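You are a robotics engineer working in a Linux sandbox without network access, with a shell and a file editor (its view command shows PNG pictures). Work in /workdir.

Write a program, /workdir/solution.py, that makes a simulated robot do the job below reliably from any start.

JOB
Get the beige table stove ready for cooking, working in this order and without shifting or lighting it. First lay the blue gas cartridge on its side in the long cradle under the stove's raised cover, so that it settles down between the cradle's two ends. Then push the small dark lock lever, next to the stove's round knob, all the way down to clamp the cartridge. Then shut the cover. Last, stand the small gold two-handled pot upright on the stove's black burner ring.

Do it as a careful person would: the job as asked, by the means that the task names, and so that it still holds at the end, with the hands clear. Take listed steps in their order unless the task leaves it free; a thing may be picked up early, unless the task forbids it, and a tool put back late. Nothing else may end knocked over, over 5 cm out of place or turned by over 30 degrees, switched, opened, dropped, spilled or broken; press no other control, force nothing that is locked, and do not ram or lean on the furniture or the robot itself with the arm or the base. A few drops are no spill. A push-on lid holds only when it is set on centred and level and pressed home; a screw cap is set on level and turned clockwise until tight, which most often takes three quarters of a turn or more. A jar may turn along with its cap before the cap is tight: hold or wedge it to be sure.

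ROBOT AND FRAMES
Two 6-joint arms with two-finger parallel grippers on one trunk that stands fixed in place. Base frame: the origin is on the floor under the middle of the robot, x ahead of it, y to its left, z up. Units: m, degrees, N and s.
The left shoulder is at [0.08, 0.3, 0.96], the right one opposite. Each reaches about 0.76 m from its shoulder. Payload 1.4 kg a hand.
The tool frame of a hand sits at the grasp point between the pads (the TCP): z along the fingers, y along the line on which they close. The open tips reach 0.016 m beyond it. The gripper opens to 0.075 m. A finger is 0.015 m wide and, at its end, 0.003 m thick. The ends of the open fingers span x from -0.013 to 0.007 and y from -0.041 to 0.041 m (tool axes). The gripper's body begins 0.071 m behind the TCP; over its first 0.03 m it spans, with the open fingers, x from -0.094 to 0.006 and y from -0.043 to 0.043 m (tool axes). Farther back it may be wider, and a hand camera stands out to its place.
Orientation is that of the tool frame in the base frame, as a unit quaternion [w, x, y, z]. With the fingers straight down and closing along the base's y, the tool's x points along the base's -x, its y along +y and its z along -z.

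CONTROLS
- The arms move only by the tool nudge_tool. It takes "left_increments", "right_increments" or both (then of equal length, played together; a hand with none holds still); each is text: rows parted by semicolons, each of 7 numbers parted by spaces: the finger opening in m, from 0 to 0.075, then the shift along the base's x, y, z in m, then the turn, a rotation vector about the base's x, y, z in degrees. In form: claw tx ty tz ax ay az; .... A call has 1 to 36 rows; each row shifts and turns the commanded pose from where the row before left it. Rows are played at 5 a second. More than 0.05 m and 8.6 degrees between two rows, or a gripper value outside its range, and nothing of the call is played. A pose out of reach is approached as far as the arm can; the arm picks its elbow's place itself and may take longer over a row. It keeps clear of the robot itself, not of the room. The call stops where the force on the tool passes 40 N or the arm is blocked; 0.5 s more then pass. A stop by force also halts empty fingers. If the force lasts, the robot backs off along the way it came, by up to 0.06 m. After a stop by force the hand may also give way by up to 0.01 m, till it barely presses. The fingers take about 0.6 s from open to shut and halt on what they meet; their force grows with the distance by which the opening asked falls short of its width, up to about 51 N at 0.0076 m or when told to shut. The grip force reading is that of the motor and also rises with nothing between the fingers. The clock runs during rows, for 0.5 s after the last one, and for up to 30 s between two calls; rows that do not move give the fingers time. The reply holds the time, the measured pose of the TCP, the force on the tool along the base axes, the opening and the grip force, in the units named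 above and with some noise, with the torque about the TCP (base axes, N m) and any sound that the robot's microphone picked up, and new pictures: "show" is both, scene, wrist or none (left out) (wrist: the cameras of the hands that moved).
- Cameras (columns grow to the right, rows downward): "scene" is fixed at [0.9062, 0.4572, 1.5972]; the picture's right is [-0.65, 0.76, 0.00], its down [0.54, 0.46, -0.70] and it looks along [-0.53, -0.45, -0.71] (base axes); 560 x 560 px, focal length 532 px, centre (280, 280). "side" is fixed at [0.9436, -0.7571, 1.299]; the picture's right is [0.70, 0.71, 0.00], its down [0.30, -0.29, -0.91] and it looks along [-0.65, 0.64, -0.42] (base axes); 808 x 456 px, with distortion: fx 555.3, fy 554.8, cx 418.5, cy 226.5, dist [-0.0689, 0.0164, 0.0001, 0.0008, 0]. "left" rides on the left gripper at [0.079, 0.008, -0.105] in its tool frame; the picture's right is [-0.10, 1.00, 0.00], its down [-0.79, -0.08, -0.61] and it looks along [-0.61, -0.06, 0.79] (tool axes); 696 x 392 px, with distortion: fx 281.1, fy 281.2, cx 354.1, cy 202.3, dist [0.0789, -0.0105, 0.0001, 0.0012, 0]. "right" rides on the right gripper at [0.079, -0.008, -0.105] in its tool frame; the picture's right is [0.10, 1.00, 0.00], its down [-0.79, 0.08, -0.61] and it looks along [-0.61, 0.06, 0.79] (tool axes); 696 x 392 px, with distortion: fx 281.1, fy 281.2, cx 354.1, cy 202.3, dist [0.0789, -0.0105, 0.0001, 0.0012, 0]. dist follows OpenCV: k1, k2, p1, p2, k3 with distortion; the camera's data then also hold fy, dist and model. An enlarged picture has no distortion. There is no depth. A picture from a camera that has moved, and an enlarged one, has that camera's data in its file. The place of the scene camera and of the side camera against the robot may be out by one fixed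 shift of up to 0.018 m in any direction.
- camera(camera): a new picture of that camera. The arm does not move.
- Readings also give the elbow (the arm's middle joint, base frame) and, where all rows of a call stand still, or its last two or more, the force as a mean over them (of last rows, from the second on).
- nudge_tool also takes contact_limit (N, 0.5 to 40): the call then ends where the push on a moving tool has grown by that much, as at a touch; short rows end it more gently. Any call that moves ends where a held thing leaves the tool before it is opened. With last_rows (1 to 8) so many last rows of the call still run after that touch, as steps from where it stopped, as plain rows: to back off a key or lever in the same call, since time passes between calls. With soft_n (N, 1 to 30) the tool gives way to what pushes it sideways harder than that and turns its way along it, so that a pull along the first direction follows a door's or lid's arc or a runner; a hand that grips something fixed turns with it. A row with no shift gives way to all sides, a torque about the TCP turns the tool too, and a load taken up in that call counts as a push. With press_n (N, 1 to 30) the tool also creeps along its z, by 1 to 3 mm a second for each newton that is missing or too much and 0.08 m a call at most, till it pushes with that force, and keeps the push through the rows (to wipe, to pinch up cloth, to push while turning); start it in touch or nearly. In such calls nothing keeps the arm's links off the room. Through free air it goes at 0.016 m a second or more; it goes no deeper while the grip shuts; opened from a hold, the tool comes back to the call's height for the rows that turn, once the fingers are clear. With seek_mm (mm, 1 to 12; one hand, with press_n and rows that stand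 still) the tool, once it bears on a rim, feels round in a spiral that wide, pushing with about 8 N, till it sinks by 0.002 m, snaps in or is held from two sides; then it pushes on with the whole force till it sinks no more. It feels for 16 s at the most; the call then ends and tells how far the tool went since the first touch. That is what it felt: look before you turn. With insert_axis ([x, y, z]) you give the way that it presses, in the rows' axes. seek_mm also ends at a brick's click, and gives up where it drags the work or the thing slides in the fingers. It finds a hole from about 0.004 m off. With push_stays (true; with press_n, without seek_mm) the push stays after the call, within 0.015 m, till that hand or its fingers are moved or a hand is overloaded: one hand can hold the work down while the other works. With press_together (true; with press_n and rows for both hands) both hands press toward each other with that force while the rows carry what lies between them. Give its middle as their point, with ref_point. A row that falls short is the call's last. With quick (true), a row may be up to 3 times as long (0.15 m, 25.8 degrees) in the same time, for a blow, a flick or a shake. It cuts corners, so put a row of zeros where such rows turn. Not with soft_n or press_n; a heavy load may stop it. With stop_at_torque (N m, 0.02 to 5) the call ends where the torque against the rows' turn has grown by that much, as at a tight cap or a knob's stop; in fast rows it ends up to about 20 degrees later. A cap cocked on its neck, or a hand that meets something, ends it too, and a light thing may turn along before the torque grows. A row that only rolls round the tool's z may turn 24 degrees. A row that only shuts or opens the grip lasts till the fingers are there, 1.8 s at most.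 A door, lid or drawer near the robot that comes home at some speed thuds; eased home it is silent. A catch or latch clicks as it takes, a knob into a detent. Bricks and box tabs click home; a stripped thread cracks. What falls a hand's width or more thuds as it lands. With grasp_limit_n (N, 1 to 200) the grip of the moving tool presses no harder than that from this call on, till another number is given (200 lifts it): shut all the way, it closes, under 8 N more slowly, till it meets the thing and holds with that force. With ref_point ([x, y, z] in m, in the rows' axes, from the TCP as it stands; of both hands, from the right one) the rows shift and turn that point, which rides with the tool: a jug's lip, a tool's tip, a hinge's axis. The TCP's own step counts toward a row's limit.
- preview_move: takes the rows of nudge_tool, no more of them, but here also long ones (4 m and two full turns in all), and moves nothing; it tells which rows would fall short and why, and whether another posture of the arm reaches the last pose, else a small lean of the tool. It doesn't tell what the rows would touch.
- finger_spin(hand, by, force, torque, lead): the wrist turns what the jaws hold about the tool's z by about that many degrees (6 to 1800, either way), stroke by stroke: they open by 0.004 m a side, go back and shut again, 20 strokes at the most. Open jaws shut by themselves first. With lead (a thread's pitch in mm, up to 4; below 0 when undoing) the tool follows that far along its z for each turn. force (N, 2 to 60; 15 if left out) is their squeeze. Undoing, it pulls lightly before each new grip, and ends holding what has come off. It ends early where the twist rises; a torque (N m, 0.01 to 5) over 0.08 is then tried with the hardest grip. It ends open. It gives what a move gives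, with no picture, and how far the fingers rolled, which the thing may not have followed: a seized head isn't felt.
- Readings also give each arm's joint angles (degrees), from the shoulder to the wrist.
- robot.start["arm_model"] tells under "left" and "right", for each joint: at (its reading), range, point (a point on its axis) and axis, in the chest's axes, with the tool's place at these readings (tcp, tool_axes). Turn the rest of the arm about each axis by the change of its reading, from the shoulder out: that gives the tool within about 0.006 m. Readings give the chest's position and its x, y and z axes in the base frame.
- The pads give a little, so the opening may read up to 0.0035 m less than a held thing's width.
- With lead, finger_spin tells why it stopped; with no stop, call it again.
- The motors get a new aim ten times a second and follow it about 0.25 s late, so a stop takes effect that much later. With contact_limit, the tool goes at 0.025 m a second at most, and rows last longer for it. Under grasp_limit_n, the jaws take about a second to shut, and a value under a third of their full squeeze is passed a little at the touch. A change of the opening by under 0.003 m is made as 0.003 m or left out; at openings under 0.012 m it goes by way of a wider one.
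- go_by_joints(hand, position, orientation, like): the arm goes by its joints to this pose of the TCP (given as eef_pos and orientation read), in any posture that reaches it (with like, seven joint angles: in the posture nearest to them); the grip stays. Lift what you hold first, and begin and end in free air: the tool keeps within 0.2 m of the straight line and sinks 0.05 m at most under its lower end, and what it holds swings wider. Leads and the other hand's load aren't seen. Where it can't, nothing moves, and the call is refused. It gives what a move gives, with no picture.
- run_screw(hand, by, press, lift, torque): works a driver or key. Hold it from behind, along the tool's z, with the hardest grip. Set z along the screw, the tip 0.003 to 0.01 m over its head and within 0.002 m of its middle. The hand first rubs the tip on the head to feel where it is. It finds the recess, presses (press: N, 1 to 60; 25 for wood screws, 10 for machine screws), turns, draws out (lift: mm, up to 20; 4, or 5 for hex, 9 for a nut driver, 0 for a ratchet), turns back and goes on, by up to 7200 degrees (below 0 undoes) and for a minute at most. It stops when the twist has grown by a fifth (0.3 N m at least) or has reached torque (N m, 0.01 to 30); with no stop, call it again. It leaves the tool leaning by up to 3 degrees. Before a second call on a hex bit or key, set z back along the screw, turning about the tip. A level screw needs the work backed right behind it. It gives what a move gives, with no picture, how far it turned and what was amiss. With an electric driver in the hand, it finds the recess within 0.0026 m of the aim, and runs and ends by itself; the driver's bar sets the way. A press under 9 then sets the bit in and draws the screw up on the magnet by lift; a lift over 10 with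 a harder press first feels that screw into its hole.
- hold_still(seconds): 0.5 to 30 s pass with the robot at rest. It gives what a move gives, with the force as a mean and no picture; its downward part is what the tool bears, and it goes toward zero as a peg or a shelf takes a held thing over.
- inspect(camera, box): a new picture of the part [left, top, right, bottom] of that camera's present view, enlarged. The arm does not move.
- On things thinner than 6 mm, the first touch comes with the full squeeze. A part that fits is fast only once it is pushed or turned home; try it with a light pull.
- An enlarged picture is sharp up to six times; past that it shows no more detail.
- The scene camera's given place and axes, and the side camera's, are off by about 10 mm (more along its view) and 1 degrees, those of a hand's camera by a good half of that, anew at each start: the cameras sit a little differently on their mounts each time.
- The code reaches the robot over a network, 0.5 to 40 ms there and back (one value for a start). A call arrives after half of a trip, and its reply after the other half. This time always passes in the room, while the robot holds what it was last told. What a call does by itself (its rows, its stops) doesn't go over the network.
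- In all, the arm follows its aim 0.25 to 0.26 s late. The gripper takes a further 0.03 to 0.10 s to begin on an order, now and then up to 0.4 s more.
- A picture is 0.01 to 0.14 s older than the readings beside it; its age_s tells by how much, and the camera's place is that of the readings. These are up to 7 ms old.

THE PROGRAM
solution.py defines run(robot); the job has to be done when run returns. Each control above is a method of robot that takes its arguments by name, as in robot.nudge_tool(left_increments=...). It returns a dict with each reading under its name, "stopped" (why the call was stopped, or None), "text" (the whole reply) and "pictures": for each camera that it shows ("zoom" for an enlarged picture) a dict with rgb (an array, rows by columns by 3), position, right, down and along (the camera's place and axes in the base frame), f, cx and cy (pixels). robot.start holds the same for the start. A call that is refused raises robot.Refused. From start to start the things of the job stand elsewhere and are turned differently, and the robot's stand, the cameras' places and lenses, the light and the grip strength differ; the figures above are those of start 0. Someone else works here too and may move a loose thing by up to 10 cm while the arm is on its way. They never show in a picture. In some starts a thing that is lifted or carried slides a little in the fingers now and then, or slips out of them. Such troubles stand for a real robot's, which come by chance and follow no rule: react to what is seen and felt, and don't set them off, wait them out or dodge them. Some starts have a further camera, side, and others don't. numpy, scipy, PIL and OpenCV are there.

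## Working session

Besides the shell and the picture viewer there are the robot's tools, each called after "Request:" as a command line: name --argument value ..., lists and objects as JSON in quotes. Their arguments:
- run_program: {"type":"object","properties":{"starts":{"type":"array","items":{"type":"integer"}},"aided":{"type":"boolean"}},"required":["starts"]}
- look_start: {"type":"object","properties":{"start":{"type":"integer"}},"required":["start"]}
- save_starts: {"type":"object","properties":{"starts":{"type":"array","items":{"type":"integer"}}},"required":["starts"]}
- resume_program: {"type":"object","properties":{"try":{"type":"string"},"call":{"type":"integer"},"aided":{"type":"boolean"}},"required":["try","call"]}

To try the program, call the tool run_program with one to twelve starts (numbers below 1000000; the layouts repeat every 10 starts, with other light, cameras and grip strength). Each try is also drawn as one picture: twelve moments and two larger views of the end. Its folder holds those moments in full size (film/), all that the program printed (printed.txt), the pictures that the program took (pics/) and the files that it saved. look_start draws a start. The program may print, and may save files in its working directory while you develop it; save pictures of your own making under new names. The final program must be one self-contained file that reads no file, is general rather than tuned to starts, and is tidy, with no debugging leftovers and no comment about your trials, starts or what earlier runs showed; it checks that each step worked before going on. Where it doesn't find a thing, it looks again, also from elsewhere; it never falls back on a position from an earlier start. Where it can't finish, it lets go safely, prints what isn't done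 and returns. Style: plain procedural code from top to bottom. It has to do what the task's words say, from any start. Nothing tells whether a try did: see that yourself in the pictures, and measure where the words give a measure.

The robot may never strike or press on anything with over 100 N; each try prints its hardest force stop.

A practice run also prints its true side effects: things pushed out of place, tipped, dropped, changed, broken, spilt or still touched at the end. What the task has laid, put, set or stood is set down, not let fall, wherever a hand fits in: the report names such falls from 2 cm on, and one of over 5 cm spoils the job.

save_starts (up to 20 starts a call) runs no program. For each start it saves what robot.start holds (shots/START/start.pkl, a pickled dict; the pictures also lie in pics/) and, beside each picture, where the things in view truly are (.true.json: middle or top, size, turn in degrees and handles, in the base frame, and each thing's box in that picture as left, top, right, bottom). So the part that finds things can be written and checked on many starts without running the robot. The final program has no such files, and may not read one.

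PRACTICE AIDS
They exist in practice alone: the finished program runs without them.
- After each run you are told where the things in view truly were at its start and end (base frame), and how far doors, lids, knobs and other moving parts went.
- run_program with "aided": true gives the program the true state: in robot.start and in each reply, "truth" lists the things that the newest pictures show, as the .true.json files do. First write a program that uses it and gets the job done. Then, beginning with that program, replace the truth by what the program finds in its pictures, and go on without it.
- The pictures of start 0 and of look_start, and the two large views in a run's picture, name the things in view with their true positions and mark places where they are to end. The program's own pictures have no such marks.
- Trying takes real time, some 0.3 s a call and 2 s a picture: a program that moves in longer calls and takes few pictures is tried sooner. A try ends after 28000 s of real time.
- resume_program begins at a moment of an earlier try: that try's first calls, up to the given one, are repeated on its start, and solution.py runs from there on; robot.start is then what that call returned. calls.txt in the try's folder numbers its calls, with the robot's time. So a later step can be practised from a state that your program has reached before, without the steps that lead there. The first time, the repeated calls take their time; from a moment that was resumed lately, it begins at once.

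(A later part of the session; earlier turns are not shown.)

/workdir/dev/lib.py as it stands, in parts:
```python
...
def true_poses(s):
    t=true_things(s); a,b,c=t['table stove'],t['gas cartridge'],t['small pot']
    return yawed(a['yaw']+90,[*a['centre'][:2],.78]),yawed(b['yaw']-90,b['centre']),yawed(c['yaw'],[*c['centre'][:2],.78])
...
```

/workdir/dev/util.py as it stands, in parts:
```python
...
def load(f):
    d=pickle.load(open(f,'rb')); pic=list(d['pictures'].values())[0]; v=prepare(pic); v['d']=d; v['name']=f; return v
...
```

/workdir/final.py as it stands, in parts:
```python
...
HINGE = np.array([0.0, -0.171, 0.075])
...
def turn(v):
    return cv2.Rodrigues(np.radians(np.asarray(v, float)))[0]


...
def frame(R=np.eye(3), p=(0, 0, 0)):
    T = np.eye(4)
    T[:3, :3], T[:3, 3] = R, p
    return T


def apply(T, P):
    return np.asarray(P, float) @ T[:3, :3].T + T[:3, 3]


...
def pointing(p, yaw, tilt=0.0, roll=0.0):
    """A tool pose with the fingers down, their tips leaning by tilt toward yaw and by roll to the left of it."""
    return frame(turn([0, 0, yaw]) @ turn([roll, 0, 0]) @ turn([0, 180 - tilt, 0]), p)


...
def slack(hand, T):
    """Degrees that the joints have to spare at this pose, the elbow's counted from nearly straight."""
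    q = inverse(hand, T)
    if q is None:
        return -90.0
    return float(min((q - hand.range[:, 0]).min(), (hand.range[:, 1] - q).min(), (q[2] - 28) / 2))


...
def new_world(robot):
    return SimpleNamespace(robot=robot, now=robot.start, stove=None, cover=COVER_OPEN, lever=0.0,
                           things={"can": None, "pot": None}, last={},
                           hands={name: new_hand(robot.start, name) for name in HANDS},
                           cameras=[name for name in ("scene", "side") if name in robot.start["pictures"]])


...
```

View /workdir/v.png

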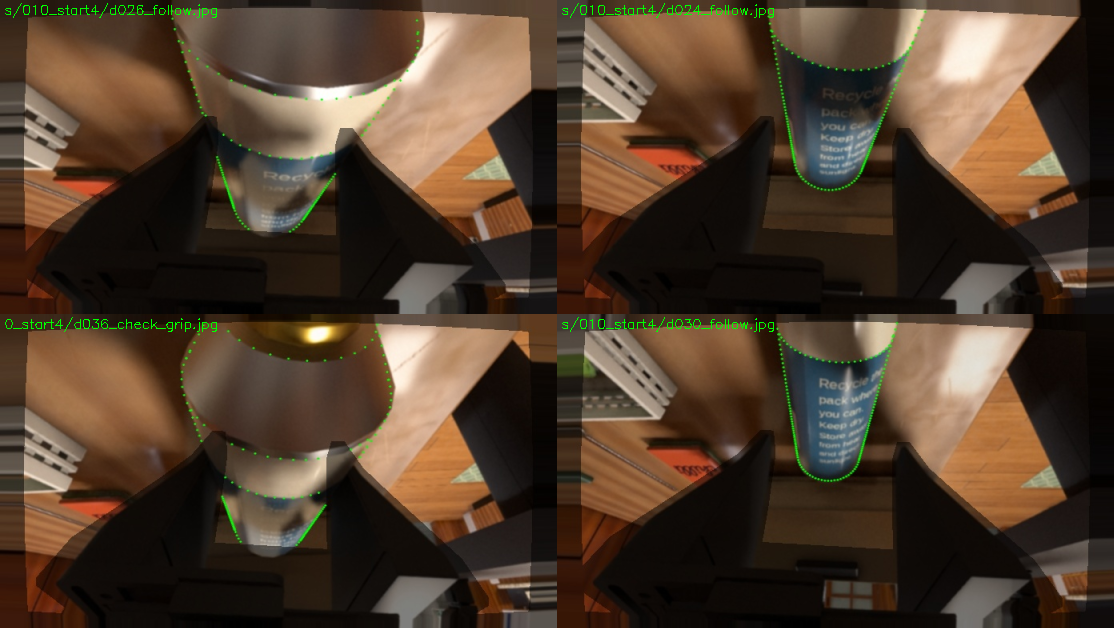

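```bash
cd /workdir && cat dev/t8.py dev/lib.py; cp -r src src_bak2; cat runs/010_start0/pics/../calls.txt | head -3; python3 - <<'E'
import json
print(json.dumps(json.load(open('/workdir/shots/0/pics/000_scene.true.json')))[:2500])
E
```

```text
exec(open('/workdir/dev/lib.py').read())
for s in range(10):
    st=pickle.load(open('shots/%d/start.pkl'%s,'rb'))
    w=new_world(SimpleNamespace(start=st)); w.stove,can,pot=true_poses(s); h=w.hands['right']; w.things={'can':can,'pot':pot}
    t=time.time(); way=plan_can_grasp(w,h,can,True); txt=''
    if way is None:
        way=plan_can_grasp(w,h,can,False); rest=plan_rest(w,h,way); txt='rest %s %d -> %s'%(np.round(relative(w.stove,rest)[:2,3]*1000),heading(rest[:3,0]),plan_can_grasp(w,h,rest,True))
    rm=room_to_take(w,h,'can',can,can_grasp(*way))
    t1=time.time(); w.cover=0; g,r=plan_pot(w,w.hands['left']); G=pot@g; Rr=r@g
    print(s,way,'room %d'%(rm*1000),txt,'%.1fs'%(t1-t),'| pot',np.round((G[:3,3]-pot[:3,3])*1000),'yaw %d tilt %d'%(heading(-G[:3,0]),-np.degrees(np.arcsin(G[2,0]))),'-> yaw %d'%heading(-Rr[:3,0]),'slack %d %d'%(slack(w.hands['left'],G),slack(w.hands['left'],shifted(Rr,.04*UP))),'%.1fs'%(time.time()-t1))
import glob, pickle, json, sys, os, re, time
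for _f in sorted(glob.glob('/workdir/src/[a-z]_*.py')): exec(compile(open(_f).read(),_f,'exec'))
def true_things(s):
    T={}
    for f in glob.glob('/workdir/shots/%d/pics/*.true.json'%(s%10)):
        for t in json.load(open(f))['things']: T[t['name']]=t
    return T
def true_poses(s):
    t=true_things(s); a,b,c=t['table stove'],t['gas cartridge'],t['small pot']
    return yawed(a['yaw']+90,[*a['centre'][:2],.78]),yawed(b['yaw']-90,b['centre']),yawed(c['yaw'],[*c['centre'][:2],.78])
def image(v,sc=1):
    im=np.clip(np.exp(v['log'])-25,0,255).astype(np.uint8)[...,::-1].copy(); im[v['valid']==0]//=2
    return cv2.resize(im,None,fx=sc,fy=sc,interpolation=cv2.INTER_CUBIC)
def draw(v,model,T,im,screens=(),sc=1,col=(0,255,0)):
    for u in outline(v,model,T,screens)['uv']: cv2.circle(im,tuple(np.rint(((u+.5)*sc-.5)*8).astype(int).tolist()),6,col,-1,cv2.LINE_AA,3)
    return im
def tile(ims,cols,out='/workdir/v.png'):
    H=max(i.shape[0] for i in ims);W=max(i.shape[1] for i in ims); rows=(len(ims)+cols-1)//cols
    M=np.zeros((rows*H,cols*W,3),np.uint8)
    for k,i in enumerate(ims): M[k//cols*H:k//cols*H+i.shape[0],k%cols*W:k%cols*W+i.shape[1]]=i
    cv2.imwrite(out,M)
def err(T,U): return '%s %s'%(np.round((T[:3,3]-U[:3,3])*1000).astype(int),np.round(turn_between(U,T)).astype(int))
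1 1.4 s nudge_tool
2 2.7 s nudge_tool
3 2.8 s camera
{"time_s": 0.0, "things": [{"name": "gas cartridge", "centre": [0.541, -0.336, 0.813], "size": [0.066, 0.186, 0.066], "yaw": 86.0, "tilt": 0, "foot_top_z": [0.78, 0.846], "box": [53, 242, 135, 310]}, {"name": "cartridge bay", "top": [0.533, -0.115, 0.796], "size": [0.084, 0.21], "yaw": -90.0}, {"name": "cartridge lock lever", "centre": [0.375, -0.084, 0.834], "handles": [[0.372, -0.084, 0.834]], "moves": "slides", "axis": [0.0, 0.0, -1.0], "now": 0.0, "shut_open": [0.0, 0.028], "box": [236, 276, 247, 285]}, {"name": "cartridge cover", "centre": [0.522, -0.203, 0.891], "handles": [[0.522, -0.23, 0.924]], "moves": "turns", "axis": [1.0, 0.0, 0.0], "pivot": [0.522, -0.169, 0.855], "now": 115.0, "shut_open": [0.0, 115.0], "box": [64, 218, 204, 339]}, {"name": "small pot", "centre": [0.465, 0.363, 0.818], "size": [0.215, 0.14, 0.075], "yaw": -13.0, "tilt": 0, "foot_top_z": [0.78, 0.855], "handles": [[0.368, 0.386, 0.846], [0.562, 0.34, 0.846]], "box": [354, 396, 471, 502]}, {"name": "table stove ring", "top": [0.522, 0.05, 0.895], "size": [0.2, 0.2], "yaw": -90.0}, {"name": "floor fan vanes", "centre": [0.112, -0.736, 0.99], "moves": "turns", "axis": [-0.34, -0.94, 0.0], "pivot": [0.103, -0.761, 0.99], "now": 0.0, "shut_open": [0.0, 180.0], "box": [46, 0, 190, 136]}, {"name": "table stove", "centre": [0.522, 0.002, 0.837], "size": [0.335, 0.27, 0.115], "yaw": -90.0, "tilt": 0, "foot_top_z": [0.78, 0.895], "box": [98, 260, 339, 472]}, {"name": "steel rice bowl", "centre": [0.695, 0.435, 0.808], "size": [0.106, 0.101, 0.055], "yaw": -90.0, "tilt": 0, "foot_top_z": [0.78, 0.835]}, {"name": "rice measure", "centre": [0.69, 0.57, 0.815], "size": [0.066, 0.063, 0.07], "yaw": -90.0, "tilt": 0, "foot_top_z": [0.78, 0.85]}, {"name":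 "table stove gas inlet", "centre": [0.426, -0.115, 0.829], "moves": "slides", "axis": [-1.0, 0.0, 0.0], "now": -0.0, "shut_open": [0.0, 0.009], "box": [205, 284, 219, 297]}, {"name": "table stove knob", "centre": [0.378, -0.13, 0.822], "handles": [[0.372, -0.13, 0.822]], "moves": "turns", "axis": [1.0, 0.0, 0.0], "pivot": [0.387, -0.13, 0.822], "now": 0.0, "shut_open": [0.0, 150.0], "box": [221, 266, 229, 274]}]}
```

```bash
cd /workdir && cat > dev/t10.py <<'E'
exec(open('/workdir/dev/lib.py').read())
seen=set()
for s in range(20):
    st=pickle.load(open('shots/%d/start.pkl'%s,'rb'))
    w=new_world(SimpleNamespace(start=st)); w.stove,can,pot=true_poses(s); h=w.hands['right']
    out=[]
    for tilt in (30,20,10):
        r=[]
        for angle in (108,90,65,35,12,0):
            edge = apply(frame(turn([angle, 0, 0]), HINGE), (-0.075, 0.097, 0.016))
            T=w.stove @ pointing(edge, 0, tilt, np.clip(0.6 * (angle - 90), -32, 20)) @ frame(p=(0, -0.017, -0.002))
            r.append(int(slack(h,T)))
        out.append(r)
    print(s,np.round(w.stove[:2,3],3),np.round(h.points[0],3),out, w.cameras)
E
python3 dev/t10.py; python3 - <<'E'
import json,glob
for s in range(10):
    T={}
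    for f in glob.glob('/workdir/shots/%d/pics/*.true.json'%s):
        for t in json.load(open(f))['things']: T[t['name']]=t
    st=T['table stove']['centre']
    print(s,[(n[:10],round(t['centre'][0]-st[0],2),round(t['centre'][1]-st[1],2),t.get('yaw')) for n,t in T.items() if 'size' in t and 'centre' in t and n!='table stove' and t['centre'][2]>.77])
E
```

```text
0 [0.522 0.002] [ 0.06  -0.3    0.919] [[39, 36, 30, 22, 21, 22], [33, 29, 23, 6, 8, 11], [26, 19, 7, -90, -90, -90]] ['scene', 'side']
1 [0.422 0.052] [ 0.06  -0.3    0.919] [[48, 44, 32, 13, 16, 19], [44, 35, 21, 2, 4, 7], [33, 25, 11, -9, -7, -4]] ['scene', 'side']
2 [0.472 0.002] [ 0.06  -0.3    0.919] [[45, 42, 36, 25, 27, 28], [39, 36, 26, 10, 13, 16], [30, 24, 13, -3, -1, 1]] ['scene', 'side']
3 [0.522 0.002] [ 0.06  -0.3    0.919] [[39, 36, 30, 22, 21, 22], [33, 29, 23, 6, 8, 11], [26, 19, 7, -90, -90, -90]] ['scene', 'side']
4 [0.522 0.052] [ 0.06  -0.3    0.919] [[38, 34, 25, 12, 11, 11], [32, 27, 16, -90, -90, -90], [25, 17, -1, -90, -90, -90]] ['scene', 'side']
5 [0.522 0.002] [ 0.06  -0.3    0.919] [[39, 36, 30, 22, 21, 22], [33, 29, 23, 6, 8, 11], [26, 19, 7, -90, -90, -90]] ['scene', 'side']
6 [0.472 0.002] [ 0.06  -0.3    0.919] [[45, 42, 36, 25, 27, 28], [39, 36, 26, 10, 13, 16], [30, 24, 13, -3, -1, 1]] ['scene', 'side']
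7 [0.472 0.002] [ 0.06  -0.3    0.919] [[45, 42, 36, 25, 27, 28], [39, 36, 26, 10, 13, 16], [30, 24, 13, -3, -1, 1]] ['scene', 'side']
8 [0.472 0.002] [ 0.06  -0.3    0.919] [[45, 42, 36, 25, 27, 28], [39, 36, 26, 10, 13, 16], [30, 24, 13, -3, -1, 1]] ['scene', 'side']
9 [0.472 0.002] [ 0.06  -0.3    0.919] [[45, 42, 36, 25, 27, 28], [39, 36, 26, 10, 13, 16], [30, 24, 13, -3, -1, 1]] ['scene', 'side']
10 [0.522 0.002] [ 0.06  -0.3    0.919] [[39, 36, 30, 22, 21, 22], [33, 29, 23, 6, 8, 11], [26, 19, 7, -90, -90, -90]] ['scene', 'side']
11 [0.422 0.052] [ 0.06  -0.3    0.919] [[48, 44, 32, 13, 16, 18], [44, 35, 21, 2, 4, 7], [33, 25, 11, -9, -7, -4]] ['scene', 'side']
12 [0.472 0.002] [ 0.06  -0.3    0.919] [[45, 42, 36, 25, 27, 28], [39, 36, 26, 10, 13, 16], [30, 24, 13, -3, -1, 1]] ['scene', 'side']
13 [0.522 0.002] [ 0.06  -0.3    0.919] [[39, 36, 30, 22, 21, 22], [33, 29, 23, 6, 8, 11], [26, 19, 7, -90, -90, -90]] ['scene', 'side']
14 [0.522 0.052] [ 0.06  -0.3    0.919] [[38, 34, 25, 12, 11, 11], [32, 27, 16, -90, -90, -90], [25, 17, -1, -90, -90, -90]] ['scene', 'side']
15 [0.522 0.002] [ 0.06  -0.3    0.919] [[39, 36, 30, 22, 21, 22], [33, 29, 23, 6, 8, 11], [26, 19, 7, -90, -90, -90]] ['scene', 'side']
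16 [0.472 0.002] [ 0.06  -0.3    0.919] [[45, 42, 36, 25, 27, 28], [39, 36, 26, 10, 13, 16], [30, 24, 13, -3, -1, 1]] ['scene', 'side']
17 [0.472 0.002] [ 0.06  -0.3    0.919] [[45, 42, 36, 25, 27, 28], [39, 36, 26, 10, 13, 16], [30, 24, 13, -3, -1, 1]] ['scene', 'side']
18 [0.472 0.002] [ 0.06  -0.3    0.919] [[45, 42, 36, 25, 27, 28], [39, 36, 26, 10, 13, 16], [30, 24, 13, -3, -1, 1]] ['scene', 'side']
19 [0.472 0.002] [ 0.06  -0.3    0.919] [[45, 42, 36, 25, 27, 28], [39, 36, 26, 10, 13, 16], [30, 24, 13, -3, -1, 1]] ['scene', 'side']
0 [('gas cartri', 0.02, -0.34, 86.0), ('small pot', -0.06, 0.36, -13.0), ('steel rice', 0.17, 0.43, -90.0), ('rice measu', 0.17, 0.57, -90.0)]
1 [('gas cartri', 0.03, -0.3, -101.0), ('small pot', -0.03, 0.34, -15.0), ('lettuce le', 0.22, -0.38, -10.0), ('basket', 0.22, -0.44, -90.0), ('steel rice', 0.17, 0.43, -90.0), ('chilli pou', 0.21, -0.19, 0.0), ('kelp pouch', 0.21, -0.19, 0.0), ('long spoon', 0.32, -0.2, -90.0)]
2 [('gas cartri', 0.03, -0.33, 125.0), ('small pot', -0.02, 0.32, -116.0), ('steel rice', 0.17, 0.43, -90.0), ('rice measu', 0.17, 0.57, -90.0), ('egg', 0.22, -0.69, -4.0), ('lettuce le', 0.22, -0.49, -10.0), ('egg tray', 0.22, -0.69, -90.0), ('basket', 0.22, -0.44, -90.0)]
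3 [('gas cartri', 0.0, -0.28, -48.0), ('small pot', -0.03, 0.44, 159.0), ('steel rice', 0.17, 0.43, -90.0), ('rice measu', 0.17, 0.57, -90.0), ('lettuce le', 0.22, -0.49, -10.0)]
4 [('gas cartri', 0.04, -0.28, 49.0), ('small pot', -0.01, 0.36, -3.0), ('lettuce le', 0.22, -0.49, -10.0), ('steel rice', 0.17, 0.43, -90.0), ('basket', 0.22, -0.44, -90.0), ('chilli pou', 0.21, -0.19, 0.0), ('kelp pouch', 0.21, -0.19, 0.0)]
5 [('gas cartri', -0.02, -0.29, -130.0), ('small pot', -0.06, 0.35, 163.0), ('steel rice', 0.17, 0.43, -90.0), ('rice measu', 0.17, 0.57, -90.0)]
6 [('gas cartri', 0.02, -0.27, -102.0), ('small pot', -0.03, 0.45, 81.0), ('steel rice', 0.17, 0.43, -90.0), ('lettuce le', 0.22, -0.38, -10.0), ('chilli pou', 0.21, -0.19, 0.0), ('kelp pouch', 0.21, -0.19, 0.0), ('basket', 0.22, -0.44, -90.0), ('rice measu', 0.17, 0.57, -90.0)]
7 [('gas cartri', -0.0, -0.29, 125.0), ('small pot', -0.09, 0.36, 91.0), ('steel rice', 0.17, 0.43, -90.0), ('lettuce le', 0.22, -0.49, -10.0), ('chilli pou', 0.21, -0.19, 0.0), ('kelp pouch', 0.21, -0.19, 0.0), ('basket', 0.22, -0.44, -90.0)]
8 [('gas cartri', 0.01, -0.35, -174.0), ('small pot', -0.08, 0.48, -81.0), ('steel rice', 0.17, 0.43, -90.0), ('rice measu', 0.17, 0.57, -90.0), ('egg', 0.22, -0.69, -4.0), ('lettuce le', 0.22, -0.49, -10.0), ('egg tray', 0.22, -0.69, -90.0)]
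9 [('gas cartri', -0.04, -0.3, -136.0), ('small pot', -0.06, 0.33, -147.0), ('steel rice', 0.17, 0.43, -90.0), ('lettuce le', 0.22, -0.49, -10.0), ('chilli pou', 0.21, -0.19, 0.0), ('kelp pouch', 0.21, -0.19, 0.0), ('basket', 0.22, -0.44, -90.0)]
```

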